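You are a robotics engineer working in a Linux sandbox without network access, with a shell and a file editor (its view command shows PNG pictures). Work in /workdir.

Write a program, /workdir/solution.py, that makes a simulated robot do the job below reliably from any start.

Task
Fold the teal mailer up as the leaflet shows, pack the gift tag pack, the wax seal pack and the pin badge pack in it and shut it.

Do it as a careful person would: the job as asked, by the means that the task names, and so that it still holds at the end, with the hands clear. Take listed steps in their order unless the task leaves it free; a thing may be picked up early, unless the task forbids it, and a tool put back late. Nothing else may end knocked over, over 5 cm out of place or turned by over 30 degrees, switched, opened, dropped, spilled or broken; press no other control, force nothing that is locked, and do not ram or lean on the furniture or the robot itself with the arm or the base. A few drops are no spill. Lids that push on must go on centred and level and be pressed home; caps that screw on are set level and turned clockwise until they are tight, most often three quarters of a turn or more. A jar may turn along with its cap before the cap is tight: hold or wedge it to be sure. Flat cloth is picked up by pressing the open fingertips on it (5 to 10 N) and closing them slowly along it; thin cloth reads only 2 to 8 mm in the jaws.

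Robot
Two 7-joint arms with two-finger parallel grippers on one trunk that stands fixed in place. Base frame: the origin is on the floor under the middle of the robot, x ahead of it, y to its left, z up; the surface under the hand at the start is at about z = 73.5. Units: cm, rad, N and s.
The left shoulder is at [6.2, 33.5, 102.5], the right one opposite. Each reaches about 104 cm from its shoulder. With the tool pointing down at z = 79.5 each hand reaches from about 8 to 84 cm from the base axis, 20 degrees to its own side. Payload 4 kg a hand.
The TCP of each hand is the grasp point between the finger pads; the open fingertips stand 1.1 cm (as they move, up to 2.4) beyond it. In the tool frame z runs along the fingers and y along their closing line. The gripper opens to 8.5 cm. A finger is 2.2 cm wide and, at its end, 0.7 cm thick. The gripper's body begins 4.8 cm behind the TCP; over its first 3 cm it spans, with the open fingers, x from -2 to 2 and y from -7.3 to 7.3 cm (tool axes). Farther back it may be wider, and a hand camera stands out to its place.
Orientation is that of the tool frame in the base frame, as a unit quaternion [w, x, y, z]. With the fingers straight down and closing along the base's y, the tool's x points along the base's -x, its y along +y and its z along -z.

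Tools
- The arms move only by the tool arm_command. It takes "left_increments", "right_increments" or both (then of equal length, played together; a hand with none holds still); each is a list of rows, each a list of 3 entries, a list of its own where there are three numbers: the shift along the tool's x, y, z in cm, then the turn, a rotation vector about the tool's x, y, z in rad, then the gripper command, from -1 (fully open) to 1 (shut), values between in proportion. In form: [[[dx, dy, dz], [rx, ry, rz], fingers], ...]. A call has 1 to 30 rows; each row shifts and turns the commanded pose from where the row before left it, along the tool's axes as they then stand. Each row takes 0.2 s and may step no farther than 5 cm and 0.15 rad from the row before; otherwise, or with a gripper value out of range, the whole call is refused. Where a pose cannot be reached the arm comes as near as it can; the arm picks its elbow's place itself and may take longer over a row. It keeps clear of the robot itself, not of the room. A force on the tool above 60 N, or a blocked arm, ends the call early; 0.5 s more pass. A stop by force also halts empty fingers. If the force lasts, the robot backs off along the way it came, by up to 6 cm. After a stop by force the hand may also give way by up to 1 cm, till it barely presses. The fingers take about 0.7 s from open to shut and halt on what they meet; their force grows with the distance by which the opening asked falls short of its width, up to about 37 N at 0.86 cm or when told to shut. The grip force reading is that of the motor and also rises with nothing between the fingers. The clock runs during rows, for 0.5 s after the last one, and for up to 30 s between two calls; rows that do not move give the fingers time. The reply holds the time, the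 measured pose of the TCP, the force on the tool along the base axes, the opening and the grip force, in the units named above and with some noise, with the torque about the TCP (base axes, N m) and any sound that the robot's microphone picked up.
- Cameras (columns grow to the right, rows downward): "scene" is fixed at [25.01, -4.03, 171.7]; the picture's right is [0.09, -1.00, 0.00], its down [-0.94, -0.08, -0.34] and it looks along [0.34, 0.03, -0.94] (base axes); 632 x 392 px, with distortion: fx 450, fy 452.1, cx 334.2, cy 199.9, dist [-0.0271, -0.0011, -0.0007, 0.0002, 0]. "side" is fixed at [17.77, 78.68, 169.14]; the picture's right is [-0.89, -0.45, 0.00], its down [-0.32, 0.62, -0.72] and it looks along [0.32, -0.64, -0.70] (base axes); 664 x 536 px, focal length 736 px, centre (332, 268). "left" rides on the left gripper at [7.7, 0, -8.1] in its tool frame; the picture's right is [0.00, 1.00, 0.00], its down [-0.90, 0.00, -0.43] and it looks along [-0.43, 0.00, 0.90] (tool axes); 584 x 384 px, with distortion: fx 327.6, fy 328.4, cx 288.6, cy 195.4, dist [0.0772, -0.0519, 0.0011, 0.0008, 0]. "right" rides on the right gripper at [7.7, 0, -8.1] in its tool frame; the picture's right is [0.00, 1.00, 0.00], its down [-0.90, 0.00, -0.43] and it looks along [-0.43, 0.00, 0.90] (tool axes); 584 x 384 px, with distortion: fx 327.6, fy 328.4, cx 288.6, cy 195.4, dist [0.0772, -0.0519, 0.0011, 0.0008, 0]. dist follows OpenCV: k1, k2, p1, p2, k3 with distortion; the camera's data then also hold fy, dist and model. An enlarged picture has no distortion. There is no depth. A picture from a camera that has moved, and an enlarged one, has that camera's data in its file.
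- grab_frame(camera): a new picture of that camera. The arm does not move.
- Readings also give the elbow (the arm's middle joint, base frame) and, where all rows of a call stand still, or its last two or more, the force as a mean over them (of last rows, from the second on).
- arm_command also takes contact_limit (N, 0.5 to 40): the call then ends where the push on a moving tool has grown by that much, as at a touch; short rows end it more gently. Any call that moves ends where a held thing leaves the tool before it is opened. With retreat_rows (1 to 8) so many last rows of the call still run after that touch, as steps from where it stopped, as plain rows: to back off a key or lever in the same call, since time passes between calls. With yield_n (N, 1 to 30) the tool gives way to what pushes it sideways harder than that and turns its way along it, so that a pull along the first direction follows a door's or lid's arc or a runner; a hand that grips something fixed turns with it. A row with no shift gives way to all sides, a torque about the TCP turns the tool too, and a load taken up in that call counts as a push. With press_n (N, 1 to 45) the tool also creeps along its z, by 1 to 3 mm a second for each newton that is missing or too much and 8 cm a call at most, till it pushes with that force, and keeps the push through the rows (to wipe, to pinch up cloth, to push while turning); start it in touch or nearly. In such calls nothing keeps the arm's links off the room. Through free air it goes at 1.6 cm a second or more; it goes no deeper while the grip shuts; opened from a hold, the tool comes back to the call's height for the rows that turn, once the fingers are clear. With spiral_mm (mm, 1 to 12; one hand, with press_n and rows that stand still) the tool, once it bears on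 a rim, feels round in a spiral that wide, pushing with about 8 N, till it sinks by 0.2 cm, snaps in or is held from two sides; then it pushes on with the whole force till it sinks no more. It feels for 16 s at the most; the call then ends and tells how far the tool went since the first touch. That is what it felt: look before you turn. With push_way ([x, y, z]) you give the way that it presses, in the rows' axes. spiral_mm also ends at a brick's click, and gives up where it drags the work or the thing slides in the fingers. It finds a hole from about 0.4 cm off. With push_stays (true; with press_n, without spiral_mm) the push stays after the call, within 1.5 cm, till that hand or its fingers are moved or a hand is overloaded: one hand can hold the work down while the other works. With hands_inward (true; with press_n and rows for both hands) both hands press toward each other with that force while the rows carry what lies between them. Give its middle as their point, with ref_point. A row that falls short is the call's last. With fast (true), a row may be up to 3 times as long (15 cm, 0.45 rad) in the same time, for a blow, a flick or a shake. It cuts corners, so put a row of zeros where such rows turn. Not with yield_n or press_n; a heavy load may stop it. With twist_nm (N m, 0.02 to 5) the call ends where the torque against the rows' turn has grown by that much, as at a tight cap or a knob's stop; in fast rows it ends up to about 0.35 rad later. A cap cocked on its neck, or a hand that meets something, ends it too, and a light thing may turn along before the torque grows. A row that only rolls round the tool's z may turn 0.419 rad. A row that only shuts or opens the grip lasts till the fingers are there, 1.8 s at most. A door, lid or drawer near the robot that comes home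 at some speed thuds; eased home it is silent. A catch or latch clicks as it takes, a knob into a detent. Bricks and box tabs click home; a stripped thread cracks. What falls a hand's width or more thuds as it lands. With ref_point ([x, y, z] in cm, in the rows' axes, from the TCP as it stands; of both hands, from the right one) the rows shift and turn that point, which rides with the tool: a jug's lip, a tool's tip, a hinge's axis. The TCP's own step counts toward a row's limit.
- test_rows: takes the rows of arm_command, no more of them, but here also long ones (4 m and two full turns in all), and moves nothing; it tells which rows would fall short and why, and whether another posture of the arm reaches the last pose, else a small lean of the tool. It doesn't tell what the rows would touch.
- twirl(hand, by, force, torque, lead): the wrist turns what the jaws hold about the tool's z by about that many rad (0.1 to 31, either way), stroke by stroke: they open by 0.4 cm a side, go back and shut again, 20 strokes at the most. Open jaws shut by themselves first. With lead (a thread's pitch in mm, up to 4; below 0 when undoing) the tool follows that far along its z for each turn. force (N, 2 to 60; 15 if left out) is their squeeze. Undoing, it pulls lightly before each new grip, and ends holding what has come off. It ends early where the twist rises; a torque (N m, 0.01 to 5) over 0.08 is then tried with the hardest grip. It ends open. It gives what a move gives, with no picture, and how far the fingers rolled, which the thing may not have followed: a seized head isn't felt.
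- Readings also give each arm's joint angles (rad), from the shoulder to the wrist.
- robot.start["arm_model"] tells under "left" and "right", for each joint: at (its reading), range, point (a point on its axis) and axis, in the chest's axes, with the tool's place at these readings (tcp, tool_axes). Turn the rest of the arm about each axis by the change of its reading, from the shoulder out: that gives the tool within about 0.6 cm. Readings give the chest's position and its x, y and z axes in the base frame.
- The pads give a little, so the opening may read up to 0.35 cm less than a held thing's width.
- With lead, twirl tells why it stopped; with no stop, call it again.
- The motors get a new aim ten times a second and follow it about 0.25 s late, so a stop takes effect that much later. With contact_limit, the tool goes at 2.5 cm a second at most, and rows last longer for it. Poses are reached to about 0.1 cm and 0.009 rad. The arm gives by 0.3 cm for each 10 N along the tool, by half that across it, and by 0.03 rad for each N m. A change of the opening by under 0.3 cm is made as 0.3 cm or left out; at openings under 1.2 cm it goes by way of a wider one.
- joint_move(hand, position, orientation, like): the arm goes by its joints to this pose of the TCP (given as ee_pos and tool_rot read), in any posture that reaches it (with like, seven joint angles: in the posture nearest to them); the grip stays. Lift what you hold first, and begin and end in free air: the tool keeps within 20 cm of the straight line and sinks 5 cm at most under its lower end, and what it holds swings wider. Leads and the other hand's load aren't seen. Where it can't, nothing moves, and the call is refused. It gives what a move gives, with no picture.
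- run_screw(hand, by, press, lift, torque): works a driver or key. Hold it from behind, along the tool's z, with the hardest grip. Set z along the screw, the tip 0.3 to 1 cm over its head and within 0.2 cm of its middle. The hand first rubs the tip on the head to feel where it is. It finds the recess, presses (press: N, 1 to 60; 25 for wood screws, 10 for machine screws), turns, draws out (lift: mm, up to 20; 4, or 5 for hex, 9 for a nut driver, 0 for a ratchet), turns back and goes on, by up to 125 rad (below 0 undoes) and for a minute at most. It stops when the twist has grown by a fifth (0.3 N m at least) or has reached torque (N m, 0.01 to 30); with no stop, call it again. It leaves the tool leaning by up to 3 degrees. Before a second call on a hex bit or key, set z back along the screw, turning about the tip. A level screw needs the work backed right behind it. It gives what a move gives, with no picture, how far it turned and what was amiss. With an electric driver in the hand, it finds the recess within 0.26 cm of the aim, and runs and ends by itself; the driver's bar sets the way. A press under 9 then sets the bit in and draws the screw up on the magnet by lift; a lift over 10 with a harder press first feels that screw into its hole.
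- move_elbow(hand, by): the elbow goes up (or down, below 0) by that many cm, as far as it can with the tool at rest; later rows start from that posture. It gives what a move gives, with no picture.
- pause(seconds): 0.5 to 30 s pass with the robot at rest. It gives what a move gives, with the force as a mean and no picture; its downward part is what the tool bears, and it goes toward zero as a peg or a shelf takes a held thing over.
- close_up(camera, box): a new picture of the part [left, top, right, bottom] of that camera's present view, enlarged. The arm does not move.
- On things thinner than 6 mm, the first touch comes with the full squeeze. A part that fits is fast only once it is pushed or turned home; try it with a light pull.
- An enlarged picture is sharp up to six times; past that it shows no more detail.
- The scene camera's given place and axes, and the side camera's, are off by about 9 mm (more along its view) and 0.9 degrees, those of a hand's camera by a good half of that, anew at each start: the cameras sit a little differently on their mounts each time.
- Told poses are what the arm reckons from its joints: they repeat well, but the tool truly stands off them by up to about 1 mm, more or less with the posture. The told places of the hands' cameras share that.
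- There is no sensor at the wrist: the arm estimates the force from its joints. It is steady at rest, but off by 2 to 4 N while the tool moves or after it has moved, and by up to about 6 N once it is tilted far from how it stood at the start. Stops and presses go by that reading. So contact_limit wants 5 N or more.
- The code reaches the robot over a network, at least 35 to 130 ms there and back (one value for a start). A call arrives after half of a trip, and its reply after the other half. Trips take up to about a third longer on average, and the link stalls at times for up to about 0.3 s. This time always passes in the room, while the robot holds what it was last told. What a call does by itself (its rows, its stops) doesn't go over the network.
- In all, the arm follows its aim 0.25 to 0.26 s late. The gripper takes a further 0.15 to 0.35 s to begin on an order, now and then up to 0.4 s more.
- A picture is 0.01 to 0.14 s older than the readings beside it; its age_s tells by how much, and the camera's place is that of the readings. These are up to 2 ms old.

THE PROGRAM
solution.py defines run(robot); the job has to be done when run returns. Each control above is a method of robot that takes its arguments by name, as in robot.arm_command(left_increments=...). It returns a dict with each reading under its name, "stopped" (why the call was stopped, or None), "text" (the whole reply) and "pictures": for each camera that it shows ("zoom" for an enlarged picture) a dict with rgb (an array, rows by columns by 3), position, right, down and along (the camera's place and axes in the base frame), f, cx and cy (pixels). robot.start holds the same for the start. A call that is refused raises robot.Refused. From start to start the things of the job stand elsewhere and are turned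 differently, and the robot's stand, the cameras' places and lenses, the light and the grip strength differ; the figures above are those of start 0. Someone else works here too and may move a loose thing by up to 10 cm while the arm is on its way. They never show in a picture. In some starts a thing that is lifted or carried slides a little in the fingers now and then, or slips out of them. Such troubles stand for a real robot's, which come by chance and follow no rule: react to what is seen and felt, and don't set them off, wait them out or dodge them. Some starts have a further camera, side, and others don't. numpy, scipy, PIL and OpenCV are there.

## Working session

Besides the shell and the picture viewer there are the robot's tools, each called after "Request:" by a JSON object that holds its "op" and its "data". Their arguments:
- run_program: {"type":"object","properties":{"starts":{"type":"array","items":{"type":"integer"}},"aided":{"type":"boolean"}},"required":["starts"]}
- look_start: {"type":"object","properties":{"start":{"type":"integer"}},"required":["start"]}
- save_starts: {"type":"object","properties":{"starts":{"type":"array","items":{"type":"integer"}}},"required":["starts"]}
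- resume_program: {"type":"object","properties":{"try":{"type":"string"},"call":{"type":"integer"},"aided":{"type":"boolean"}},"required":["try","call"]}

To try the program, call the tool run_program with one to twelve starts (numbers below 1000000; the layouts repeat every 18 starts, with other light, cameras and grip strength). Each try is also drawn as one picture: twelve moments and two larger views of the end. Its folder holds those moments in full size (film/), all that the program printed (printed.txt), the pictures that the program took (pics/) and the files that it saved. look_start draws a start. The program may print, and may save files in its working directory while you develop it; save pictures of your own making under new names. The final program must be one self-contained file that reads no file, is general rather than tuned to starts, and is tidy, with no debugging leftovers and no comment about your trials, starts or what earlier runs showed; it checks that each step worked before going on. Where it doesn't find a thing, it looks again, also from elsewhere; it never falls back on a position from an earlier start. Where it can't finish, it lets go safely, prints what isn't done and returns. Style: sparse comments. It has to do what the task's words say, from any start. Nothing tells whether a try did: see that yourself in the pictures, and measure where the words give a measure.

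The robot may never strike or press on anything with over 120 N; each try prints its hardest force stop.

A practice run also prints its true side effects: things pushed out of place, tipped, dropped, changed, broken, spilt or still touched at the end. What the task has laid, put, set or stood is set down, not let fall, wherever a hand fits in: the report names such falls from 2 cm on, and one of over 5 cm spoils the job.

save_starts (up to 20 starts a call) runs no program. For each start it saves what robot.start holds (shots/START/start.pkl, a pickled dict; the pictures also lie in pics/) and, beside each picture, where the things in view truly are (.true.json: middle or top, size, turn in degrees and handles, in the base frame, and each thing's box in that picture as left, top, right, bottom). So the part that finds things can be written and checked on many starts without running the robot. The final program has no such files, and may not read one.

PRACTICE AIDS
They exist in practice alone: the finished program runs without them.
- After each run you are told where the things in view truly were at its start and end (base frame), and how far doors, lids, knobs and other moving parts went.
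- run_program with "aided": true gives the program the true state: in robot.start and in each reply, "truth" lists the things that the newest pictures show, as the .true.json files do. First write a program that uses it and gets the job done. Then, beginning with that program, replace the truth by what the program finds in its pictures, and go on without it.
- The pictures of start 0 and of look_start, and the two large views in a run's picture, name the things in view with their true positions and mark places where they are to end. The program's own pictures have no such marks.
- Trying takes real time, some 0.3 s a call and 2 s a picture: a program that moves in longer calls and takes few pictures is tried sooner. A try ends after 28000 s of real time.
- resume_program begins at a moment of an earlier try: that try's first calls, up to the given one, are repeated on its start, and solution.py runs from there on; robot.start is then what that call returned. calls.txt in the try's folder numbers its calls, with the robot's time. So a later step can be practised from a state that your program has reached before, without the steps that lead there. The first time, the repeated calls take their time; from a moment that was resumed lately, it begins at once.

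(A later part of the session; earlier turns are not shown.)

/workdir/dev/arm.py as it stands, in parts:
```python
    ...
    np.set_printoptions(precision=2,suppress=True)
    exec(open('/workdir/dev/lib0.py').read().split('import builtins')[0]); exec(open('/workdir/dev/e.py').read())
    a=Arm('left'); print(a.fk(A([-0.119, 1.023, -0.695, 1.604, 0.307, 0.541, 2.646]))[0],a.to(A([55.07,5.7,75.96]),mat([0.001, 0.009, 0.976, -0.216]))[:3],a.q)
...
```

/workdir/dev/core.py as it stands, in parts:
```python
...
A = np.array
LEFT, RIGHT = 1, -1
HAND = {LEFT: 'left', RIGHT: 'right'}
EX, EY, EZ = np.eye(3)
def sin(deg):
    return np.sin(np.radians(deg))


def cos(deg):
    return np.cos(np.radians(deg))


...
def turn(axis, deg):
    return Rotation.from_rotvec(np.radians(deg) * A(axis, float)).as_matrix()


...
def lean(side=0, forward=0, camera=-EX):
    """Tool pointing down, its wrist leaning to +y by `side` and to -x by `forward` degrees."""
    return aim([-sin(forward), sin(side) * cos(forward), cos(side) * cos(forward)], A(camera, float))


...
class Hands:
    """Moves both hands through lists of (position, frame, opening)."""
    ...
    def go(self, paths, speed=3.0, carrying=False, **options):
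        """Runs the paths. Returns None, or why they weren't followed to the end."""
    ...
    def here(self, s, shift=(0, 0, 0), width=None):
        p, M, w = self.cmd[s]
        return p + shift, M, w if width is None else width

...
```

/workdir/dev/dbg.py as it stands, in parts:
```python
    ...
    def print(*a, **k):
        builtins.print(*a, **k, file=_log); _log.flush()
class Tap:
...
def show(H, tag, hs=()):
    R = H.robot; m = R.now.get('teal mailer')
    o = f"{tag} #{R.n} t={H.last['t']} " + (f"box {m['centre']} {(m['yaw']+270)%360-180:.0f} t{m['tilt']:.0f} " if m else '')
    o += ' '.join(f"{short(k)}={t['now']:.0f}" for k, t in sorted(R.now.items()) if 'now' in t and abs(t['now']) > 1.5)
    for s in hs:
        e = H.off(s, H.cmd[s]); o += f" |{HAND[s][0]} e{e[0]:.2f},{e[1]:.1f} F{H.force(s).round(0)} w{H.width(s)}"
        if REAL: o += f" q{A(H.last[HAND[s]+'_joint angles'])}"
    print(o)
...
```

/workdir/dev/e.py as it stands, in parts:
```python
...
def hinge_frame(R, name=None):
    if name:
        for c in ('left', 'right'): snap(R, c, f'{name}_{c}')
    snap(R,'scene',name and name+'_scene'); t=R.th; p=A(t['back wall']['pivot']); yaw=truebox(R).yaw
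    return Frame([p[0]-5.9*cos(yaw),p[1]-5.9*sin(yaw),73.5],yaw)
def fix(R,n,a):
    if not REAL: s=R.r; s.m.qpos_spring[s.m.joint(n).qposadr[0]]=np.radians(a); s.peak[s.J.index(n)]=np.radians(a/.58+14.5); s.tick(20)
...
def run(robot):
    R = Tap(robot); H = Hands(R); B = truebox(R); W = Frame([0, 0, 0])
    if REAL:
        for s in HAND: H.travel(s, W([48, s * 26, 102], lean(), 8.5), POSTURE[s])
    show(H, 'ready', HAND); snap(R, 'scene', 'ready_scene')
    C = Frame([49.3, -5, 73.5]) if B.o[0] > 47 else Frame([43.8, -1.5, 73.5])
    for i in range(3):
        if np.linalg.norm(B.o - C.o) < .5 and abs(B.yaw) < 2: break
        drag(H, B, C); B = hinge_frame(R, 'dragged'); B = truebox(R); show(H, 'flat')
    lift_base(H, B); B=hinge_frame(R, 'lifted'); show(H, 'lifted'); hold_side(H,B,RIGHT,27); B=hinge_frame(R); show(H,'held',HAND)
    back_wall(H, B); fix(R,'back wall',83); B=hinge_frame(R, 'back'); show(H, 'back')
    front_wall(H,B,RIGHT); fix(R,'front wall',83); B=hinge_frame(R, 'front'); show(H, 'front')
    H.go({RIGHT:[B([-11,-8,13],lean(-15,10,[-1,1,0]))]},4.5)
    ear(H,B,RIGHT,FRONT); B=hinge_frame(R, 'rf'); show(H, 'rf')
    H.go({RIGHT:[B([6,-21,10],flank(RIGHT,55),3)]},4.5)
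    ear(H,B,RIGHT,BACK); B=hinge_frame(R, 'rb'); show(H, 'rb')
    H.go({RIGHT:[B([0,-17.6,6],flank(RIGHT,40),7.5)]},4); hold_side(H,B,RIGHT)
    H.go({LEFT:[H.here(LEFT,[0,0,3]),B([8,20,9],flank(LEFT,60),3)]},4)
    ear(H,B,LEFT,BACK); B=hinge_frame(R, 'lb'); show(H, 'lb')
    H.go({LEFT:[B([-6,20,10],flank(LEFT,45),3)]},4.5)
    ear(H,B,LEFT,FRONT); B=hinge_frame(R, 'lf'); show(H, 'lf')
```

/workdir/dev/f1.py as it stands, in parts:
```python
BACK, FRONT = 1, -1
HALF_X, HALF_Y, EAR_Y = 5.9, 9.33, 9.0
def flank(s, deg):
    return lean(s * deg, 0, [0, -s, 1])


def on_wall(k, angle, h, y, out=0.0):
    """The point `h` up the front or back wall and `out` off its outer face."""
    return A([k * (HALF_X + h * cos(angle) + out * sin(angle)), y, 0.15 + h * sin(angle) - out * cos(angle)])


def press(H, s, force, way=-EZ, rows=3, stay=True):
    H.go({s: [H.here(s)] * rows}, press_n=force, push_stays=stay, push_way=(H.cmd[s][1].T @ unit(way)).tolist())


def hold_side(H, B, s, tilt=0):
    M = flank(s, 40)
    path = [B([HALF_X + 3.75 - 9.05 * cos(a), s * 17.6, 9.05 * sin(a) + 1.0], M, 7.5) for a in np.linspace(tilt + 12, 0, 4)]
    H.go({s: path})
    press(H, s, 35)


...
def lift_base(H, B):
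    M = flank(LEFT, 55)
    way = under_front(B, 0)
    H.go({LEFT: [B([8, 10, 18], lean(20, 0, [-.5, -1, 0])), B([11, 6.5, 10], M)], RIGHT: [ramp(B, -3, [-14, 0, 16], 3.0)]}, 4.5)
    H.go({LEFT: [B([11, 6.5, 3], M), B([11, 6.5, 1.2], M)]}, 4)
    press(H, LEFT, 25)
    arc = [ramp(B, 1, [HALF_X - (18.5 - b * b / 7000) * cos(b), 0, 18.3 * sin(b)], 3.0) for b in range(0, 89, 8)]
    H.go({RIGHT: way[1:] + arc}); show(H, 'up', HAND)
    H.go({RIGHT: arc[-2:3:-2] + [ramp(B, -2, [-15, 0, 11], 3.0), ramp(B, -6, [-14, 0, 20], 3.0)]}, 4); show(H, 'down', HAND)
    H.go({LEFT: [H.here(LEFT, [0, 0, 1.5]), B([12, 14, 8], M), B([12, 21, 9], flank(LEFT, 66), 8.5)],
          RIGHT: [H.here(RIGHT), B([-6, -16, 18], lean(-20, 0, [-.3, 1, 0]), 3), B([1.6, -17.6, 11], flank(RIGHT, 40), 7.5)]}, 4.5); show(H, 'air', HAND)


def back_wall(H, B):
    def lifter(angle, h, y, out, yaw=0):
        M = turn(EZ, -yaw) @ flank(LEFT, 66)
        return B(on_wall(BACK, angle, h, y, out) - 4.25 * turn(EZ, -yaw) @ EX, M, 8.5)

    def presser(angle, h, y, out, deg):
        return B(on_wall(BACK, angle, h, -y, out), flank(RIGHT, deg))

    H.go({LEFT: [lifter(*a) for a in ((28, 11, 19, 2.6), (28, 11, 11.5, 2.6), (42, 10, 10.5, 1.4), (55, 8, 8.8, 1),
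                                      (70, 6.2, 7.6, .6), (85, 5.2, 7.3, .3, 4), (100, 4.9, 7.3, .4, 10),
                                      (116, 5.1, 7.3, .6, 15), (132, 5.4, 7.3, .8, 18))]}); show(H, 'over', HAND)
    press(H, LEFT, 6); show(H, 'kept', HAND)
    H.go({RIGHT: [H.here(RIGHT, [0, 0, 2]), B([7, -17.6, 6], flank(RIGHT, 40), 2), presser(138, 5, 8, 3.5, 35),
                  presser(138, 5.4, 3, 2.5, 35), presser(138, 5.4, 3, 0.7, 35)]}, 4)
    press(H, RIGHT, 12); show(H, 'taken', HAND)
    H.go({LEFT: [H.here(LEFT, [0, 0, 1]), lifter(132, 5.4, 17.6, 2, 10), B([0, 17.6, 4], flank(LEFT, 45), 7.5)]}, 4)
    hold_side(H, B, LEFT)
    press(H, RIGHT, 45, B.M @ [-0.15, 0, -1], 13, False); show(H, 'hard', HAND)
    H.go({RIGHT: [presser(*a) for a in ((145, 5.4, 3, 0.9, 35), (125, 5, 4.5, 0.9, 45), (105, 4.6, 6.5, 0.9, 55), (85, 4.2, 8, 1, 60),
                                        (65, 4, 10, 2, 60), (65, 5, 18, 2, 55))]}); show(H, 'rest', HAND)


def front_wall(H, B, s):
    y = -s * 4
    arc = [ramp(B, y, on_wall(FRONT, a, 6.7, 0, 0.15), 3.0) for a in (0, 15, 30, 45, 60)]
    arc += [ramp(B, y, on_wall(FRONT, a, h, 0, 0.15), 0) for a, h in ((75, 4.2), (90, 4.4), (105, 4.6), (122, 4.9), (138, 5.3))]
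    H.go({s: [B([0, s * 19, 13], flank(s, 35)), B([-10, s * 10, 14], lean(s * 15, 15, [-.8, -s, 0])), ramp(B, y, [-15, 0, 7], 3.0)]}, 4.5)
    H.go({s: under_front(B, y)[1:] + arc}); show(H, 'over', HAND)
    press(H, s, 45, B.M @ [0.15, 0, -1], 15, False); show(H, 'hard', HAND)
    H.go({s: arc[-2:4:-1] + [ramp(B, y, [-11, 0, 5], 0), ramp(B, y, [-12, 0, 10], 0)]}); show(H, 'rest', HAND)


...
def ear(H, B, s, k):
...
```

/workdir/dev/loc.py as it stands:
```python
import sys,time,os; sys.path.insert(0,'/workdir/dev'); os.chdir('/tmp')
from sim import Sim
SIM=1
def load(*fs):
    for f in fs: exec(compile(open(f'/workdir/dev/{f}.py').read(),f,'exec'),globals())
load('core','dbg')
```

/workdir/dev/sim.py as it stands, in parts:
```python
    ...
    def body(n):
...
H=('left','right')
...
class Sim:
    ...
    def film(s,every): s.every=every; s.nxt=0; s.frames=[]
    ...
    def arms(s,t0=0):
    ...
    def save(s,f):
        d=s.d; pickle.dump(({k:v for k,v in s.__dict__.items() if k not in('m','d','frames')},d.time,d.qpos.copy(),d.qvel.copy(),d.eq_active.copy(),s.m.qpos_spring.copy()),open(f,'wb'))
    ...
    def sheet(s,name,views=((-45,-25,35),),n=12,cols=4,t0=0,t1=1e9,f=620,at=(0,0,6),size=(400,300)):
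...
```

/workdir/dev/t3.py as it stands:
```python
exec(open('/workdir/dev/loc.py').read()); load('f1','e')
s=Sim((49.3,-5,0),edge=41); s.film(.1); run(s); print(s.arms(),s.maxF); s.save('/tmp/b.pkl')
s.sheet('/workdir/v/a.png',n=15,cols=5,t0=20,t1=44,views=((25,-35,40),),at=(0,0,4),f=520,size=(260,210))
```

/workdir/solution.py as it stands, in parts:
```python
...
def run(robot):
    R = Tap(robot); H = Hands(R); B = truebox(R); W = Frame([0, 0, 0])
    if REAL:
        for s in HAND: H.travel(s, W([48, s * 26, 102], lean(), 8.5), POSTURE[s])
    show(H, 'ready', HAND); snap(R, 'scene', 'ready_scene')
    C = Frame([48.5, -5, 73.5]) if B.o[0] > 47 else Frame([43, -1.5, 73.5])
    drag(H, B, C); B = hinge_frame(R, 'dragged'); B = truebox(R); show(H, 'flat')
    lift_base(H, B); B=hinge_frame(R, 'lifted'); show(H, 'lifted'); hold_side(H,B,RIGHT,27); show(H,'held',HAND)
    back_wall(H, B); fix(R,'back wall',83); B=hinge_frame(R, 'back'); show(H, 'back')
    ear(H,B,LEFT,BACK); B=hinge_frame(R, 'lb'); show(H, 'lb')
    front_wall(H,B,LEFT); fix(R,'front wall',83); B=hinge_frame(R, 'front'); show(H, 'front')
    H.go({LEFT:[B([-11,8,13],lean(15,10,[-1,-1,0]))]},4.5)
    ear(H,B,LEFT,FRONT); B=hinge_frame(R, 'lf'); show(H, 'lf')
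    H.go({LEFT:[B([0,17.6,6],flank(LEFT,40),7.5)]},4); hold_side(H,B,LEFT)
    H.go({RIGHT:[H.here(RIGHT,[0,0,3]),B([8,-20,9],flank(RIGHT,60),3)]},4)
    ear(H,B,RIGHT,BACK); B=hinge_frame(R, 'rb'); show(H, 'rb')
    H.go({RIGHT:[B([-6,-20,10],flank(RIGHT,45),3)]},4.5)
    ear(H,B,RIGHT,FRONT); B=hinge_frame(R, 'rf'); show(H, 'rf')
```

View /workdir/v/a.png

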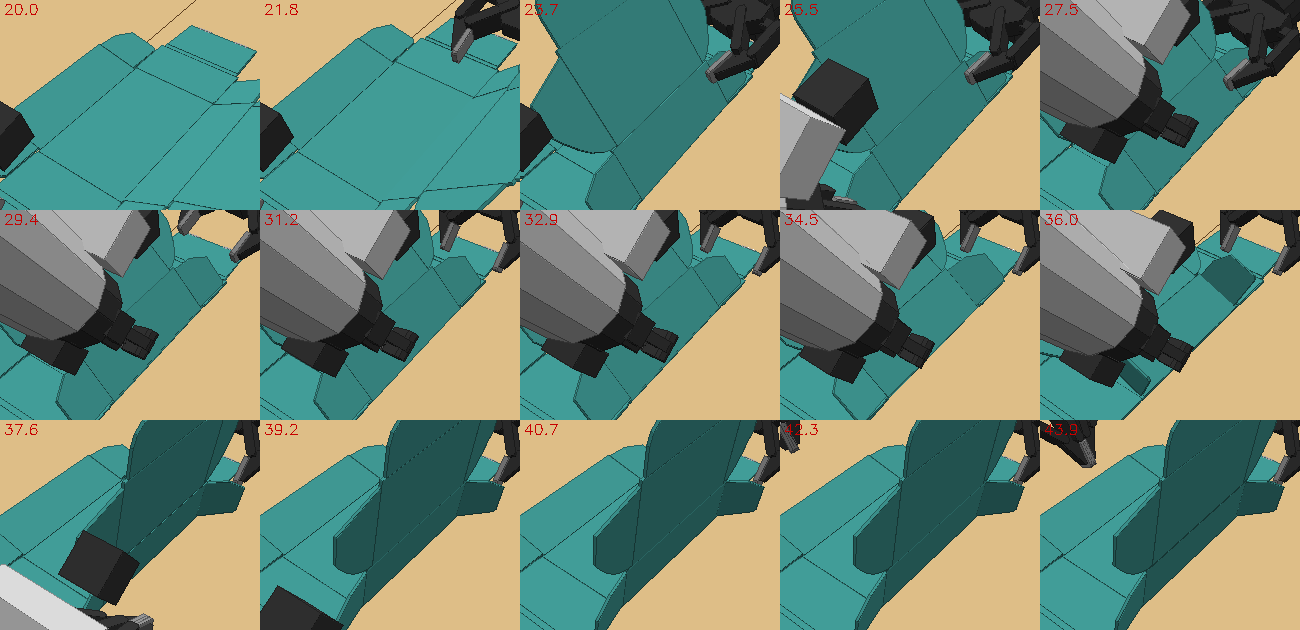

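```bash
cd /workdir; python3 - <<'E'
s=open('dev/f1.py').read()
s=s.replace("(116, 5.1, 7.3, .6, 15), (132, 5.4, 7.3, .8, 18))]})","(116, 5.1, 7.3, .6, 15), (130, 5.3, 7.3, .7, 18), (143, 5.5, 7.3, .8, 18))]})")
s=s.replace("press(H, LEFT, 6); show","press(H, LEFT, 12, B.M @ [-0.3, 0, -1]); show")
s=s.replace("presser(138, 5.4, 3, 2.5, 35), presser(138, 5.4, 3, 0.7, 35)]}, 4)\n    press(H, RIGHT, 12)","presser(140, 5.4, 3, 2.5, 35), presser(140, 5.4, 3, 0.8, 35)]}, 4); show(H, 'near', HAND)\n    press(H, RIGHT, 15, B.M @ [-0.3, 0, -1])")
s=s.replace("""lifter(132, 5.4, 17.6, 2, 10), B([0, 17.6, 4], flank(LEFT, 45), 7.5)]}, 4)
    hold_side(H, B, LEFT)""","""lifter(140, 5.5, 17.6, 2, 10), B([0, 17.6, 4], flank(LEFT, 45), 7.5)]}, 4); show(H, 'out', HAND)
    hold_side(H, B, LEFT); show(H, 'held', HAND)""")
s=s.replace("press(H, RIGHT, 45, B.M @ [-0.15, 0, -1], 13","press(H, RIGHT, 45, B.M @ [-0.3, 0, -1], 13")
open('dev/f1.py','w').write(s)
E
python3 dev/t3.py | cut -c1-170 | tail -n +5 | grep -v -E '^(lifted|back|front|rf|rb|lb|lf|pinched|ear) '
```

```text
held #13 t=19.9 box [49.0, -4.8, 73.7] -1 t0 bw=32 fw=14 lid=-4 |l e0.03,0.1 F[-0.  0.  0.] w8.5 |r e0.00,0.0 F[ 0.  7. 37.] w7.53
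over #14 t=23.4 box [48.3, -4.9, 73.7] 1 t0 bw=132 fw=14 llw=4 lid=4 rbe=-2 rwt=-2 |l e0.21,0.5 F[6. 3. 1.] w8.52 |r e0.21,1.3 F[-4. -2. 35.] w7.54
kept #15 t=24.6 box [48.3, -4.9, 73.7] 1 t0 bw=137 fw=15 lbe=-5 llw=4 lid=5 rbe=-5 |l e0.00,0.0 F[ 1.  2. 12.] w8.51 |r e0.20,0.4 F[-4. -2. 35.] w7.54
near #16 t=27.2 box [47.6, -4.8, 73.7] 1 t0 bw=137 fw=13 lbe=-9 llw=4 lid=4 rbe=-9 |l e0.55,0.5 F[-0.  0.  6.] w8.5 |r e0.00,0.0 F[ 1. -4.  8.] w0
taken #17 t=28.4 box [46.7, -4.8, 73.6] 1 t0 bw=139 fw=14 lbe=-10 llw=4 lid=4 rbe=-11 |l e1.25,0.3 F[-1. -0. 10.] w8.51 |r e0.00,0.0 F[-1.  0. 14.] w0
out #18 t=30.4 box [46.1, -4.9, 73.7] 1 t0 bw=133 fw=14 lbe=-4 llw=4 lid=4 rbe=-4 |l e0.00,0.0 F[0. 0. 0.] w7.5 |r e0.24,0.0 F[ 1. -0. 15.] w0
held #20 t=32.9 box [45.1, -4.8, 73.6] -1 t0 bw=125 fw=14 liw=2 llw=4 lid=10 |l e0.00,0.0 F[-1. -4. 34.] w7.53 |r e0.97,0.1 F[2. 0. 4.] w0
hard #21 t=36.1 box [44.0, -4.6, 73.7] -4 t0 bw=127 fw=13 llw=4 lid=7 rlw=2 |l e0.09,0.6 F[-0. -0. 35.] w7.54 |r e0.00,0.0 F[12.  0. 43.] w0
rest #22 t=39.1 box [43.9, -4.6, 73.7] -4 t0 bw=69 fw=14 llw=4 |l e0.09,0.5 F[-0. -0. 35.] w7.54 |r e0.00,0.0 F[0. 0. 0.] w0
over #27 t=47.4 box [45.8, -4.7, 73.7] 1 t0 bw=81 fw=120 liw=2 llw=4 lwt=-2 |l e0.11,0.5 F[ 4. -1. 37.] w7.54 |r e0.17,0.1 F[-2.  0.  4.] w0
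hard #28 t=51.0 box [47.9, -4.6, 73.6] 7 t0 bw=82 fw=138 lfe=-10 liw=2 llw=4 lwt=-2 rfe=-10 |l e0.13,0.5 F[ 3.  2. 36.] w7.54 |r e0.00,0.0 F[-6. -2. 43.] w0
rest #29 t=53.4 box [48.1, -4.6, 73.7] 7 t0 bw=82 fw=74 llw=4 |l e0.11,0.5 F[ 2.  1. 35.] w7.55 |r e0.00,0.0 F[-0. -0. -0.] w0
l: short 0.0@80.0 q6min -0.29 q7max 2.72 q4max 2.29; r: short 0.0@45.2 q6min 0.18 q7max 2.64 q4max 2.44; arm gap 23.6@51.0 63.28932240723813
```

```bash
cd /workdir; python3 - <<'E'
s=open('dev/f1.py').read()
a=s.index("def back_wall"); b=s.index("def front_wall")
s=s[:a]+'''def back_wall(H, B):
    def at(angle, h, y, out, tilt, yaw):
        return B(on_wall(BACK, angle, h, y, out), turn(EZ, -yaw) @ flank(LEFT, tilt))

    under = [at(28, 11, 19, 2.8, 66, 0), at(28, 11, 11.5, 2.8, 66, 0), at(42, 10, 10.5, 1.8, 66, 8), at(55, 8.5, 8.8, 1.4, 62, 14)]
    over = [at(70, 6.2, 7.4, 1.1, 58, 20), at(85, 5.3, 7, 1, 54, 24), at(100, 5.2, 6.5, 1, 48, 22), at(116, 5.4, 5.7, 1, 42, 14),
            at(130, 5.6, 5, 1, 37, 6), at(142, 5.7, 4.5, 1, 34, 0)]
    H.go({LEFT: under + over}); show(H, 'over', HAND)
    press(H, LEFT, 45, B.M @ [-0.2, 0, -1], 15, False); show(H, 'hard', HAND)
    H.go({LEFT: [H.here(LEFT, [0, 0, 1])] + over[-2::-1] + [at(62, 6, 9, 2.5, 58, 14), at(62, 6.5, 18, 3, 58, 0)]}); show(H, 'rest', HAND)


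'''+s[b:]
s=s.replace("B([12, 21, 9], flank(LEFT, 66), 8.5)]","B([15, 21, 7], flank(LEFT, 66))]")
open('dev/f1.py','w').write(s)
s=open('dev/e.py').read()
a=s.index("    front_wall(H,B,RIGHT)")
s=s[:a]+'''    front_wall(H,B,LEFT); fix(R,'front wall',83); B=hinge_frame(R, 'front'); show(H, 'front')
    H.go({LEFT:[B([-11,8,13],lean(15,10,[-1,-1,0]))]},4.5)
    ear(H,B,LEFT,FRONT); B=hinge_frame(R, 'lf'); show(H, 'lf')
    H.go({LEFT:[B([6,21,10],flank(LEFT,55),3)]},4.5)
    ear(H,B,LEFT,BACK); B=hinge_frame(R, 'lb'); show(H, 'lb')
    H.go({LEFT:[B([0,17.6,6],flank(LEFT,40),7.5)]},4); hold_side(H,B,LEFT)
    H.go({RIGHT:[H.here(RIGHT,[0,0,3]),B([8,-20,9],flank(RIGHT,60),3)]},4)
    ear(H,B,RIGHT,BACK); B=hinge_frame(R, 'rb'); show(H, 'rb')
    H.go({RIGHT:[B([-6,-20,10],flank(RIGHT,45),3)]},4.5)
    ear(H,B,RIGHT,FRONT); B=hinge_frame(R, 'rf'); show(H, 'rf')
'''
open('dev/e.py','w').write(s)
E
sed -i 's/views=((25,-35,40),)/views=((25,25,30),)/; s/t0=20,t1=44/t0=20,t1=31/' dev/t3.py
python3 dev/t3.py | cut -c1-170 | tail -n +5 | grep -v -E '^(lifted|back|front|rf|rb|lb|lf|pinched) '
```

```text
held #13 t=19.9 box [49.0, -4.8, 73.7] -1 t0 bw=32 fw=14 lid=-4 |l e0.38,0.7 F[-0.  0.  0.] w0 |r e0.00,0.0 F[ 0.  7. 37.] w7.53
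over #14 t=24.0 box [48.5, -5.5, 73.7] 0 t0 bw=138 fw=14 lbe=-7 llw=14 lid=-16 rbe=-7 riw=2 |l e0.36,1.0 F[5. 8. 7.] w0 |r e0.32,0.7 F[-3. -7. 36.] w7.55
hard #15 t=27.6 box [47.3, -5.3, 73.6] 3 t0 bw=166 fw=14 lbe=-76 llw=13 lid=-16 rbe=-89 |l e0.00,0.0 F[ 0. -1. 45.] w0 |r e0.16,0.3 F[ 2. -1. 32.] w7.53
rest #16 t=31.0 box [47.3, -5.2, 73.7] 3 t0 bw=86 fw=14 lbe=-36 llw=13 lid=-19 rbe=-44 |l e0.00,0.0 F[ 0. -0. -0.] w0 |r e0.14,0.2 F[ 1. -0. 35.] w7.54
over #21 t=39.4 box [47.6, -5.2, 73.7] 2 t0 bw=82 fw=132 lbe=-36 llw=13 lid=-19 rbe=-44 |l e0.15,0.2 F[-7. -0. -0.] w0 |r e0.11,0.5 F[ 3.  2. 35.] w7.54
hard #22 t=42.9 box [47.5, -5.3, 73.7] 2 t0 bw=82 fw=170 lbe=-36 lfe=-91 llw=12 lid=-19 rbe=-44 rfe=-89 |l e0.00,0.0 F[ 8. -2. 46.] w0 |r e0.13,0.2 F[-1.  1. 35.] w7.54
rest #23 t=45.3 box [47.6, -5.3, 73.7] 2 t0 bw=82 fw=91 lbe=-36 lfe=-44 llw=12 lid=-19 rbe=-44 rfe=-44 |l e0.00,0.0 F[-0.  0.  0.] w0 |r e0.14,0.2 F[ 0.  0. 36.] w7.54
ear #30 t=55.4 box [47.5, -5.3, 73.7] 2 t0 bw=82 fw=82 lbe=-36 lfe=91 llw=12 lid=-19 rbe=-44 rfe=-45 |l e0.03,0.0 F[ 0.  0. -0.] w5.0 |r e0.15,0.2 F[-0. -1. 33.] w7.54
ear #37 t=64.4 box [47.3, -5.3, 73.7] 3 t0 bw=82 fw=83 lbe=91 lfe=91 llw=13 lid=-19 rbe=-43 rfe=-45 |l e0.03,0.0 F[-0.  0. -0.] w5.0 |r e0.15,0.2 F[ 0. -0. 35.] w7.54
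ear #47 t=77.4 box [47.0, -5.0, 73.7] 2 t0 bw=79 fw=83 lbe=91 lfe=91 liw=2 llw=12 lwt=-2 lid=-19 rbe=91 rfe=-45 |l e0.17,0.2 F[ 1.  1. 35.] w7.54 |r e0.04,0.1 F[-0. -0. -
ear #54 t=86.1 box [46.9, -5.0, 73.7] 2 t0 bw=80 fw=82 lbe=91 lfe=91 llw=12 lid=-19 rbe=91 rfe=91 |l e0.15,0.2 F[-0.  0. 35.] w7.54 |r e0.04,0.1 F[ 0. -0. -0.] w5.0
l: short 0.0@59.4 q6min -0.15 q7max 2.80 q4max 2.22; r: short 0.0@7.6 q6min 0.21 q7max 2.64 q4max 2.31; arm gap 21.1@41.8 54.09039966431529
```

View /workdir/v/a.png

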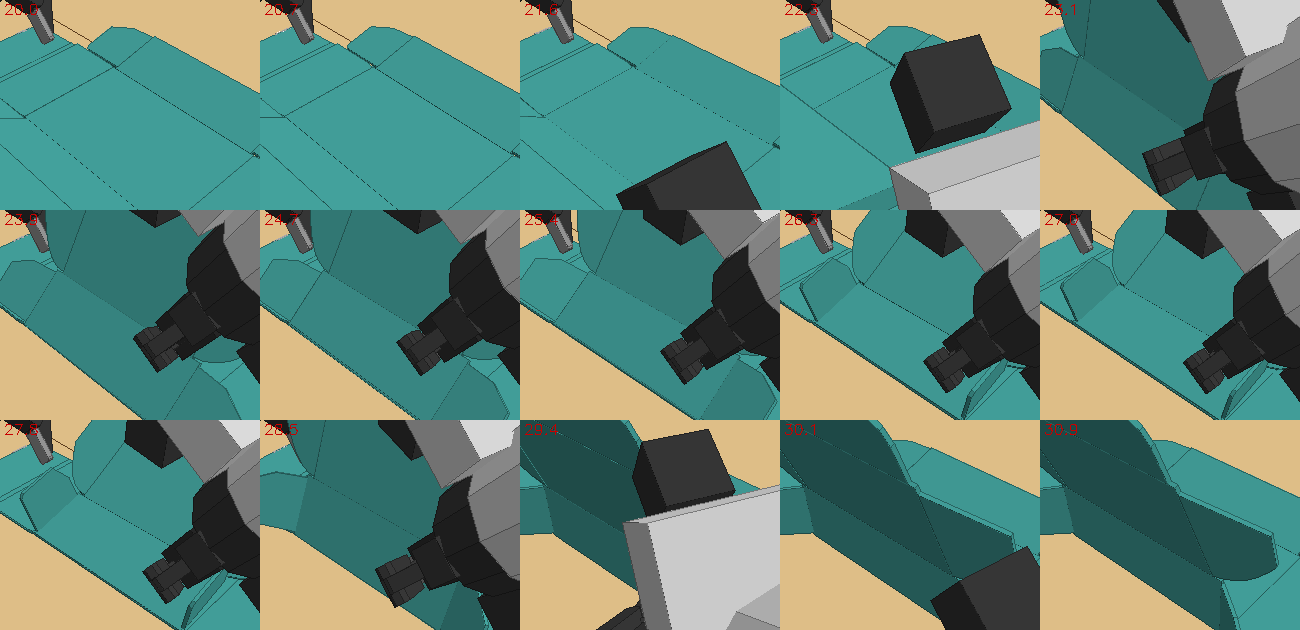

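```bash
cd /workdir; cat >> dev/sim.py <<'E'
    def touches(s,t0,t1,hand=None):
        m=s.m; d=mujoco.MjData(m); last=None
        for t,q in s.frames:
            if not t0<=t<=t1: continue
            d.qpos[:]=q; mujoco.mj_kinematics(m,d); mujoco.mj_collision(m,d); S=set()
            for c in d.contact:
                g=sorted(c.geom,key=lambda g:m.geom_contype[g]); 
                if m.geom_contype[g[1]]!=2: continue
                b=m.body(m.geom_bodyid[g[1]]); k=g[1]-b.geomadr[0]; n=b.name
                if hand and not n.startswith(hand): continue
                part=n[0]+':'+(['palm','cyl','arm','mount','rear','cam'][k] if n in H else {'f':['pad','foll'][k%2],'s':'inner','d':'outer'}[n[-1]]+n[-2])
                S.add(part+'-'+(''.join(w[0] for w in m.body(m.geom_bodyid[g[0]]).name.split()) or 'T'))
            if S!=last: print(f'{t:.1f}',*sorted(S),end=' | '); last=S
        print()
E
echo "s.touches(20,31,'left')" >> dev/t3.py;  python3 dev/t3.py | tail -1
```

```text
20.0 | 21.6 l:inner1-llw | 21.7 | 21.9 l:inner0-llw l:inner1-llw | 22.1 l:inner0-llw l:inner1-llw l:pad0-bw | 22.2 l:pad0-bw l:pad0-llw | 22.3 l:foll0-bw l:foll0-lbe l:inner0-llw l:inner1-llw | 22.4 l:foll0-bw l:foll0-lbe | 22.5 l:foll0-bw l:foll0-lbe l:outer0-llw | 23.0 l:foll0-bw | 23.1 l:outer0-llw | 23.3 | 23.4 l:outer0-llw l:pad0-bw | 23.5 | 23.6 l:pad0-bw | 24.0 l:outer0-llw l:pad0-bw | 24.1 l:pad0-bw | 24.2 l:outer0-llw l:pad0-bw | 24.3 l:pad0-bw | 25.7 l:inner0-lbe l:pad0-bw | 28.2 l:pad0-bw | 28.4 l:outer0-llw | 28.5 | 28.7 l:outer0-llw | 29.1 | 
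```

```bash
cd /workdir; cp dev/f1.py dev/f1_shut.py; python3 - <<'E'
s=open('dev/f1.py').read()
a=s.index("def back_wall"); b=s.index("def front_wall")
s=s[:a]+'''def back_wall(H, B):
    def at(angle, h, y, out, tilt=66, yaw=0):
        return B(on_wall(BACK, angle, h, y, out) - turn(EZ, -yaw) @ EX * 4.25, turn(EZ, -yaw) @ flank(LEFT, tilt), 8.5)

    under = [at(28, 11, 19, 2.6), at(28, 11, 11.5, 2.6), at(42, 10, 10.5, 1.4), at(55, 8, 8.8, 1)]
    over = [at(70, 6.2, 7.6, .6), at(85, 5.2, 7.4, .3, 66, 4), at(100, 5, 7.4, .4, 66, 12), at(116, 5.4, 7.4, .6, 65, 20),
            at(130, 5.9, 7.4, .8, 62, 26), at(143, 6.3, 7.4, .9, 58, 30)]
    H.go({LEFT: under + over}); show(H, 'over', HAND)
    press(H, LEFT, 45, B.M @ [-0.2, 0, -1], 15, False); show(H, 'hard', HAND)
    H.go({LEFT: [H.here(LEFT, [0, 0, 1])] + over[-2:0:-1] + [at(70, 5, 8, 1.5), at(70, 5, 18, 2)]}); show(H, 'rest', HAND)


'''+s[b:]
s=s.replace("B([15, 21, 7], flank(LEFT, 66))]","B([12, 21, 9], flank(LEFT, 66), 8.5)]")
open('dev/f1.py','w').write(s)
E
python3 dev/t3.py | cut -c1-900 | tail -n +5 | grep -v -E '^(lifted|back|front|rf|rb|lb|lf|pinched|ear) '
```

```text
held #13 t=19.9 box [49.0, -4.8, 73.7] -1 t0 bw=32 fw=14 lid=-4 |l e0.03,0.1 F[-0.  0.  0.] w8.5 |r e0.00,0.0 F[ 0.  7. 37.] w7.53
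over #14 t=23.6 box [48.0, -4.9, 74.0] 2 t2 bw=132 fw=14 llw=4 low=-2 lid=3 rbe=-3 row=2 |l e0.20,0.5 F[ 7.  2. -0.] w8.52 |r e0.19,1.8 F[-6. -1. 35.] w7.54
hard #15 t=27.2 box [47.2, -4.8, 73.6] 4 t0 bw=145 fw=14 lbe=-22 llw=4 lid=4 rbe=-20 |l e0.00,0.0 F[ 2.  1. 44.] w8.55 |r e0.18,0.3 F[-0. -2. 34.] w7.54
rest #16 t=30.0 box [47.0, -4.8, 73.7] 4 t0 bw=72 fw=14 lbe=-6 llw=13 lid=12 rbe=-4 |l e0.00,0.0 F[0. 0. 0.] w8.5 |r e0.16,0.2 F[-0. -1. 35.] w7.54
over #21 t=38.2 box [47.5, -4.7, 73.7] 3 t0 bw=83 fw=131 lbe=-6 llw=13 lid=12 rbe=-4 |l e0.15,0.1 F[-5.  0.  1.] w0 |r e0.13,0.6 F[ 3.  1. 36.] w7.54
hard #22 t=41.7 box [47.5, -4.7, 73.6] 3 t0 bw=82 fw=169 lbe=-6 lfe=-90 llw=13 lid=13 rbe=-4 rfe=-91 |l e0.00,0.0 F[ 4. -2. 47.] w0 |r e0.14,0.2 F[-2.  0. 28.] w7.53
rest #23 t=44.1 box [47.5, -4.7, 73.7] 3 t0 bw=83 fw=91 lbe=-6 lfe=-44 llw=13 lid=12 rbe=-4 rfe=-44 |l e0.00,0.0 F[-0.  0.  0.] w0 |r e0.14,0.2 F[-0.  0. 35.] w7.54
l: short 0.0@58.0 q6min -0.17 q7max 2.77 q4max 2.24; r: short 0.0@72.2 q6min 0.27 q7max 2.64 q4max 2.31; arm gap 21.6@41.4 50.89831755576979
20.0 | 21.5 l:pad1-llw | 21.6 l:inner1-llw l:pad1-llw | 21.7 | 21.8 l:inner1-llw l:pad1-llw | 21.9 | 22.3 l:pad1-bw | 27.7 | 27.8 l:pad1-bw | 27.9 l:cam-llw l:pad1-bw | 28.1 l:cam-llw | 29.0 | 
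```

```bash
cd /workdir; cp dev/f1_shut.py dev/f1.py; python3 - <<'E'
s=open('dev/f1.py').read()
a=s.index("    under = [at(28"); b=s.index("    H.go({LEFT: under + over})")
s=s[:a]+'''    under = [at(28, 11, 19, 2.8, 66, 0), at(28, 11, 11.5, 2.8, 66, 0), at(42, 10, 10.5, 2, 68, 8), at(55, 8.2, 8.8, 1.5, 70, 16)]
    over = [at(70, 6.2, 7.6, 1.2, 70, 28), at(85, 5.6, 7.3, 1, 68, 36), at(100, 5.4, 7, 1, 60, 34), at(116, 5.5, 6.3, 1, 50, 24),
            at(130, 5.6, 5.4, 1.1, 41, 12), at(142, 5.7, 4.8, 1.1, 34, 0)]
'''+s[b:]
open('dev/f1.py','w').write(s)
E
python3 dev/t3.py | cut -c1-900 | tail -n +5 | grep -v -E '^(lifted|back|front|rf|rb|lb|lf|pinched|ear) '
```

```text
held #13 t=19.9 box [49.0, -4.8, 73.7] -1 t0 bw=32 fw=14 lid=-4 |l e0.38,0.7 F[-0.  0.  0.] w0 |r e0.00,0.0 F[ 0.  7. 37.] w7.53
over #14 t=24.6 box [48.5, -4.9, 73.7] 0 t0 bw=137 fw=14 lbe=-7 lid=4 rbe=-7 |l e0.37,0.9 F[5. 7. 6.] w0 |r e0.21,0.6 F[-3. -2. 35.] w7.53
hard #15 t=28.2 box [47.3, -4.8, 73.6] 4 t0 bw=167 fw=15 lbe=-78 lid=5 rbe=-91 |l e0.00,0.0 F[ 1. -3. 45.] w0 |r e0.14,0.2 F[ 2.  0. 36.] w7.54
rest #16 t=32.4 box [47.3, -4.8, 73.7] 4 t0 bw=88 fw=14 lbe=-37 rbe=-44 |l e0.00,0.0 F[ 0. -0.  0.] w0 |r e0.14,0.2 F[ 0. -0. 35.] w7.54
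over #21 t=40.8 box [47.7, -4.7, 73.7] 2 t0 bw=82 fw=132 lbe=-37 lfe=-2 rbe=-44 rfe=-2 |l e0.14,0.2 F[-7. -1. -0.] w0 |r e0.13,0.6 F[ 3.  2. 36.] w7.54
hard #22 t=44.3 box [47.7, -4.7, 73.7] 2 t0 bw=82 fw=170 lbe=-37 lfe=-89 rbe=-44 rfe=-89 |l e0.00,0.0 F[ 6.  0. 44.] w0 |r e0.14,0.3 F[-1. -1. 36.] w7.53
rest #23 t=46.7 box [47.7, -4.7, 73.7] 2 t0 bw=82 fw=91 lbe=-37 lfe=-44 rbe=-44 rfe=-44 |l e0.00,0.0 F[-0.  0.  0.] w0 |r e0.14,0.2 F[-0.  0. 35.] w7.54
l: short 0.0@60.8 q6min -0.17 q7max 2.81 q4max 2.23; r: short 0.0@7.6 q6min 0.23 q7max 2.64 q4max 2.31; arm gap 21.4@43.2 53.528846144736725
20.0 | 21.3 l:pad0-llw | 21.5 l:foll0-llw | 21.6 | 21.7 l:inner1-llw | 21.8 l:foll0-llw | 21.9 l:pad0-llw | 22.1 | 22.3 l:foll0-bw l:foll0-lbe | 22.4 | 22.7 l:pad0-bw | 22.9 l:foll0-bw l:pad0-bw | 23.0 | 23.1 l:foll0-bw l:pad0-bw | 23.5 l:pad0-bw | 23.7 | 23.9 l:pad0-bw | 26.4 l:inner0-lbe l:pad0-bw | 28.7 l:pad0-bw | 29.0 l:foll0-bw l:outer0-llw | 29.1 | 29.3 l:outer0-llw | 29.4 | 
```

```bash
cd /workdir; cat > dev/f2.py <<'E'


def hold_base(H, B, s):
    M = flank(s, 35)
    H.go({s: [B([0, s * 7, 12], M), B([0.4, s * 2.5, 4], M), B([0.4, s * 1.5, 1.3], M)]}, 4)
    press(H, s, 30)


def slide(H, s, shift):
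    H.go({s: [H.here(s, shift)] * 3}, 1.5, press_n=15, push_way=(H.cmd[s][1].T @ -EZ).tolist())


def curl_side(H, B, s):
    """Picks the side flap up where it overhangs the table and bends it over."""
    M = turn(EZ, s * 6) @ flank(s, 42)

    def at(x, y, z):
        return B(A([x, s * y, z]) - M[:, 0] * 1.1, M)

    def arc(x, angle, r):
        return at(x, HALF_Y + r * cos(angle), r * sin(angle))

    H.go({s: [at(-5.6, 27, 6), at(-5.6, 24, 0.5), at(-5.6, 21.4, -2.3), at(-5.2, 20.8, -2.2)]}); show(H, 'below', HAND)
    H.go({s: [arc(-5.1, 5, 11.5), arc(-5, 20, 11.2), arc(-4.6, 35, 10.9), arc(-3.6, 50, 10.7), arc(-2.6, 65, 10.5), arc(-1.8, 80, 10.3),
              arc(-1, 95, 10.1), at(-0.5, 5.8, 8.6), at(0, 4.8, 7), at(0, 4.6, 5.6)]}); show(H, 'curled', HAND)
    H.go({s: [at(0, 4.8, 7), at(0, 6.5, 9.5), at(0, 11, 10.5), at(0, 16, 9.5), at(0, 22, 9)]}); show(H, 'rest', HAND)


def lock_side(H, B, s):
    """Rolls the inner wall over the ears and squeezes the double wall shut."""
    def inner(y, z, tilt, width):
        M = lean(s * tilt)
        return B(A([0, s * y, z]) + M[:, 1] * s * width / 2, M, width)

    def both(a, b):
        d = A(a) - b
        return inner(*a, np.degrees(np.arctan2(d[1], -d[0])), np.hypot(*d))

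    H.go({s: [B([0, s * 24, 10], lean(s * 35, 0, [-1, -s * .8, 0]), 3), inner(20, 8, 30, 8.4)]}, 4)
    H.go({s: [inner(y, z, 30, 8.4) for y, z in ((16.5, 8.2), (13.5, 9.3), (10.5, 9.7), (7.8, 9.3))]}); show(H, 'up', HAND)
    for a, b in (((6, 8.3), (12.9, 3.8)), ((5.2, 7), (10.6, 3.4)), ((5.2, 5.6), (9.8, 3.2)), ((5.8, 4.2), (9.55, 3)), ((6.9, 3.2), (9.5, 2.9)),
                 ((7.9, 2.9), (9.5, 2.9)), ((8.3, 2.9), (9.48, 2.9)), ((8.65, 2.9), (9.35, 2.9))):
        H.go({s: [both(a, b)] * 2}, 1.5); show(H, str(a), [s])
    H.go({s: [inner(7.5, 3.2, 0, 3)] * 3 + [inner(7.5, 9, 0, 3)]}); show(H, 'open', HAND)
E
cat > dev/e2.py <<'E'
def sides(R, H, edge):
    B = hinge_frame(R)
    H.go({LEFT: [H.here(LEFT, [0, 0, 3]), B([0, 15, 12], flank(LEFT, 35))], RIGHT: [B([-3, -22, 10], flank(RIGHT, 42))]}, 4)
    hold_base(H, B, LEFT); slide(H, LEFT, [edge + 2 - B.o[0], 0, 0]); press(H, LEFT, 30); B = hinge_frame(R, 'slid'); show(H, 'slid', HAND)
    for s in (RIGHT, LEFT):
        if s == LEFT:
            H.go({LEFT: [H.here(LEFT, [0, 0, 2]), B([0, 7, 12], flank(LEFT, 35)), B([-3, 24, 12], flank(LEFT, 42))],
                  RIGHT: [H.here(RIGHT), B([0, -12, 13], lean(-15, 0, [-1, 1, 0])), B([0, -9, 13], flank(RIGHT, 35))]}, 4)
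            hold_base(H, B, RIGHT); B = hinge_frame(R)
        curl_side(H, B, s); B = hinge_frame(R, f'curled{s}'); show(H, 'curled')
        lock_side(H, B, s); B = hinge_frame(R, f'locked{s}'); show(H, 'locked')
E
cat > dev/t4.py <<'E'
exec(open('/workdir/dev/loc.py').read()); load('f1','f2','e','e2')
s=Sim.load('/tmp/b.pkl'); s.film(.1); R=Tap(s); H=Hands(R); t=s.d.time; sides(R,H,41); print(s.arms(t),s.maxF); s.save('/tmp/c.pkl')
s.sheet('/workdir/v/a.png',n=15,cols=5,t0=t+8,t1=t+30,views=((-50,-12,18),),at=(-6,-9,4),f=520,size=(260,210)); s.touches(t,t+32)
E
python3 dev/t4.py | cut -c1-1200 | sed -E 's/(lbe|lfe|rbe|rfe)=9[01] //g'
```

```text
slid #9 t=95.2 box [43.1, -4.5, 73.6] 3 t0 bw=83 fw=83 |l e0.00,0.0 F[ 3. -2. 30.] w0 |r e0.00,0.0 F[-0. -0. -0.] w0
below #10 t=97.8 box [43.1, -4.5, 73.7] 3 t0 bw=83 fw=83 |l e0.06,0.1 F[ 1. -1. 30.] w0 |r e0.55,1.1 F[-15. -10.  10.] w0
curled #11 t=100.8 box [43.1, -4.5, 73.6] 3 t0 bw=85 fw=85 lid=-3 rbe=89 rfe=89 riw=75 row=84 rwt=61 |l e0.08,0.1 F[-0. -1. 26.] w0 |r e0.19,0.1 F[-1.  3.  6.] w0
rest #12 t=103.4 box [43.1, -4.5, 73.7] 3 t0 bw=83 fw=83 riw=42 row=39 rwt=29 |l e0.09,0.2 F[-0. -0. 30.] w0 |r e0.04,0.0 F[ 0. -0.  0.] w0
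curled #15 t=103.4 box [43.1, -4.5, 73.7] 3 t0 bw=83 fw=83 riw=42 row=39 rwt=29
up #17 t=108.5 box [43.1, -4.5, 73.7] 3 t0 bw=83 fw=83 riw=41 row=38 rwt=28 |l e0.09,0.2 F[-1.  0. 26.] w0 |r e0.04,0.0 F[-0. -0.  0.] w8.4
(6, 8.3) #18 t=109.7 box [43.2, -3.7, 73.6] 2 t0 bw=84 fw=85 rbe=92 rfe=92 riw=22 row=36 rwt=99 |r e0.57,1.5 F[  3. -14.  12.] w8.28
(5.2, 7) #19 t=110.7 box [43.4, -0.8, 73.6] 1 t0 bw=81 fw=84 rbe=93 riw=26 row=30 rwt=97 |r e0.48,1.1 F[  1. -12.   9.] w6.52
(5.2, 5.6) #20 t=111.7 box [44.0, 0.3, 73.6] -1 t0 bw=81 fw=84 rbe=94 rfe=95 riw=33 row=27 rwt=94 |r e0.37,0.7 F[  4. -11.   7.] w5.22
(5.8, 4.2) #21 t=112.9 box [44.5, 0.8, 73.7] -2 t0 bw=79 fw=80 rbe=99 rfe=100 riw=42 row=24 rwt=99 |r e0.28,0.5 F[  0. -10.   6.] w3.97
(6.9, 3.2) #22 t=114.0 box [44.7, 0.9, 73.7] -2 t0 bw=80 fw=79 rbe=100 rfe=100 riw=54 row=20 rwt=100 |r e0.14,0.2 F[-0. -5.  3.] w2.63
(7.9, 2.9) #23 t=115.0 box [44.7, 0.9, 73.6] -2 t0 bw=82 fw=79 riw=60 row=9 rwt=92 |r e0.06,0.1 F[-1. -0.  2.] w1.6
(8.3, 2.9) #24 t=116.0 box [44.7, 0.9, 73.6] -2 t0 bw=82 fw=79 riw=58 row=6 rwt=89 |r e0.06,0.0 F[-2. -1.  2.] w1.18
(8.65, 2.9) #25 t=117.0 box [44.7, 0.9, 73.7] -2 t0 bw=83 fw=79 riw=56 row=4 rwt=87 |r e0.05,0.0 F[-2. -1.  2.] w0.7
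open #26 t=118.8 box [44.8, 0.9, 73.6] -2 t0 bw=83 fw=78 riw=32 row=29 rwt=60 |l e0.10,0.1 F[ 0. -1. 37.] w0 |r e0.06,0.0 F[-0. -0. -0.] w3.0
locked #29 t=118.8 box [44.8, 0.9, 73.6] -2 t0 bw=83 fw=78 riw=32 row=28 rwt=60
below #34 t=127.4 box [44.7, 0.7, 73.7] -2 t0 bw=82 fw=83 riw=41 row=31 rwt=70 |l e0.00,0.0 F[-5. -1.  1.] w0 |r e0.05,0.4 F[ 0. -1. 27.] w0
curled #35 t=130.2 box [47.0, -0.9, 73.6] -35 t0 bw=80 fw=77 liw=20 low=38 lwt=25 rbe=95 rfe=95 riw=49 row=30 rwt=78 |l e1.96,0.9 F[-8. 12. 74.] w0 |r e0.06,0.4 F[ 2. -1. 23.] w0
rest #36 t=130.8 box [47.3, -1.3, 73.6] -38 t0 bw=80 fw=72 liw=20 low=32 lwt=25 lid=-2 riw=50 row=25 rwt=78 |l e0.00,0.0 F[1. 2. 3.] w0 |r e0.05,0.4 F[ 2. -0. 31.] w0
curled #39 t=130.8 box [47.3, -1.3, 73.6] -38 t0 bw=80 fw=73 liw=20 low=32 lwt=25 lid=-2 riw=49 row=25 rwt=78
up #41 t=136.8 box [47.4, -1.3, 73.6] -40 t0 bw=79 fw=83 liw=41 low=58 lwt=49 lid=-2 riw=50 rlw=-2 row=24 rwt=78 |l e0.04,0.1 F[0. 1. 0.] w8.4 |r e0.04,0.3 F[ 0.  2. 29.] w0
(6, 8.3) #42 t=137.9 box [46.8, -2.1, 73.6] -40 t0 bw=80 fw=83 liw=22 low=29 lwt=100 lid=-2 rbe=92 rfe=92 riw=50 row=27 rwt=78 |l e0.32,1.1 F[ 3. 11.  8.] w8.27
(5.2, 7) #43 t=138.9 box [45.7, -3.8, 73.6] -39 t0 bw=79 fw=82 lbe=96 lfe=97 liw=13 low=26 lwt=117 lid=-2 riw=30 row=26 rwt=58 |l e0.41,1.2 F[ 6. 13.  8.] w6.53
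(5.2, 5.6) #44 t=139.9 box [45.3, -4.3, 73.6] -39 t0 bw=79 fw=82 lbe=97 lfe=99 liw=23 low=22 lwt=117 lid=-2 riw=30 row=26 rwt=58 |l e0.35,0.9 F[ 6. 13.  8.] w5.22
(5.8, 4.2) #45 t=141.1 box [45.4, -4.3, 73.7] -39 t0 bw=79 fw=83 lbe=92 lfe=96 liw=43 low=15 lwt=106 lid=-3 riw=29 row=26 rwt=58 |l e0.08,0.3 F[0. 4. 3.] w3.95
(6.9, 3.2) #46 t=142.3 box [45.4, -4.3, 73.7] -39 t0 bw=79 fw=83 lbe=93 lfe=93 liw=60 low=16 lwt=97 lid=-3 riw=29 row=26 rwt=58 |l e0.04,0.1 F[-1.  0.  1.] w2.62
(7.9, 2.9) #47 t=143.2 box [45.4, -4.3, 73.6] -39 t0 bw=80 fw=83 lbe=92 liw=62 low=8 lwt=98 lid=-3 riw=29 row=26 rwt=58 |l e0.05,0.1 F[-1.  0.  2.] w1.6
(8.3, 2.9) #48 t=144.2 box [45.5, -4.3, 73.7] -39 t0 bw=80 fw=83 lbe=92 liw=60 low=6 lwt=97 lid=-3 riw=29 row=26 rwt=58 |l e0.04,0.1 F[-1.  0.  1.] w1.18
(8.65, 2.9) #49 t=145.2 box [45.5, -4.3, 73.6] -39 t0 bw=80 fw=83 lbe=92 liw=59 low=5 lwt=96 lid=-2 riw=29 row=26 rwt=58 |l e0.04,0.1 F[-1.  1.  2.] w0.7
open #50 t=147.0 box [45.5, -4.3, 73.6] -39 t0 bw=80 fw=83 lbe=92 liw=28 low=24 lwt=64 lid=-2 riw=29 row=26 rwt=58 |l e0.10,0.0 F[0. 0. 0.] w3.0 |r e0.05,0.4 F[ 0. -0. 20.] w0
locked #53 t=147.0 box [45.5, -4.3, 73.7] -39 t0 bw=80 fw=83 lbe=92 liw=28 low=24 lwt=64 lid=-2 riw=29 row=26 rwt=58
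l: short 1.1@134.6 q6min 0.13 q7max 3.05 q4max 2.20; r: short 0.0@124.0 q6min 0.24 q7max 2.66 q4max 2.18; arm gap 15.2@143.2 89.96738515046988
87.6 l:pad0-liw l:pad1-liw | 88.0 | 91.8 l:pad0-b l:pad1-b | 97.4 l:pad0-b l:pad1-b r:foll0-w | 98.1 l:pad0-b l:pad1-b | 98.2 l:pad0-b l:pad1-b r:pad0-riw | 98.4 l:pad0-b l:pad1-b | 98.8 l:pad0-b l:pad1-b r:pad1-riw | 99.0 l:pad0-b l:pad1-b | 99.2 l:pad0-b l:pad1-b r:pad1-riw | 99.3 l:pad0-b l:pad1-b | 99.4 l:pad0-b l:pad1-b r:pad1-riw | 99.5 l:pad0-b l:pad1-b | 99.8 l:pad0-b l:pad1-b r:pad1-riw | 100.0 l:pad0-b l:pad1-b r:pad0-riw r:pad1-riw | 100.4 l:outer1-l l:pad0-b l:pad1-b r:pad0-riw | 100.6 l:outer1-l l:pad0-b l:pad1-b r:inner1-riw r:pad0-riw | 101.0 l:pad0-b l:pad1-b | 101.1 l:outer1-l l:pad0-b l:pad1-b r:pad0-riw | 101.2 l:pad0-b l:pad1-b r:pad0-riw r:pad1-riw | 101.4 l:pad0-b l:pad1-b r:pad1-riw | 101.7 l:pad0-b l:pad1-b | 101.8 l:pad0-b l:pad1-b r:pad1-riw | 102.2 l:pad0-b l:pad1-b | 107.8 l:pad0-b l:pad1-b r:pad0-riw | 108.4 l:pad0-b l:pad1-b | 108.9 l:pad0-b l:pad1-b r:pad1-riw | 109.1 l:pad0-b l:pad1-b r:pad1-riw r:pad1-rwt | 109.5 l:pad0-b l:pad1-b r:pad1-rwt | 111.2 l:pad0-b l:pad1-b r:pad0-riw r:pad1-rwt | 111.4 l:pad0-b l:pad1-b r:pad1-rwt | 111.8 l:pad0-b l:pad1-b r:pad0-riw r:pad1-rwt | 111.9 l:pad0-b l:pad1-b r:pad1-rwt | 112.0 l:pad0-b l:pad1-b r:pad0-riw r:pa
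```

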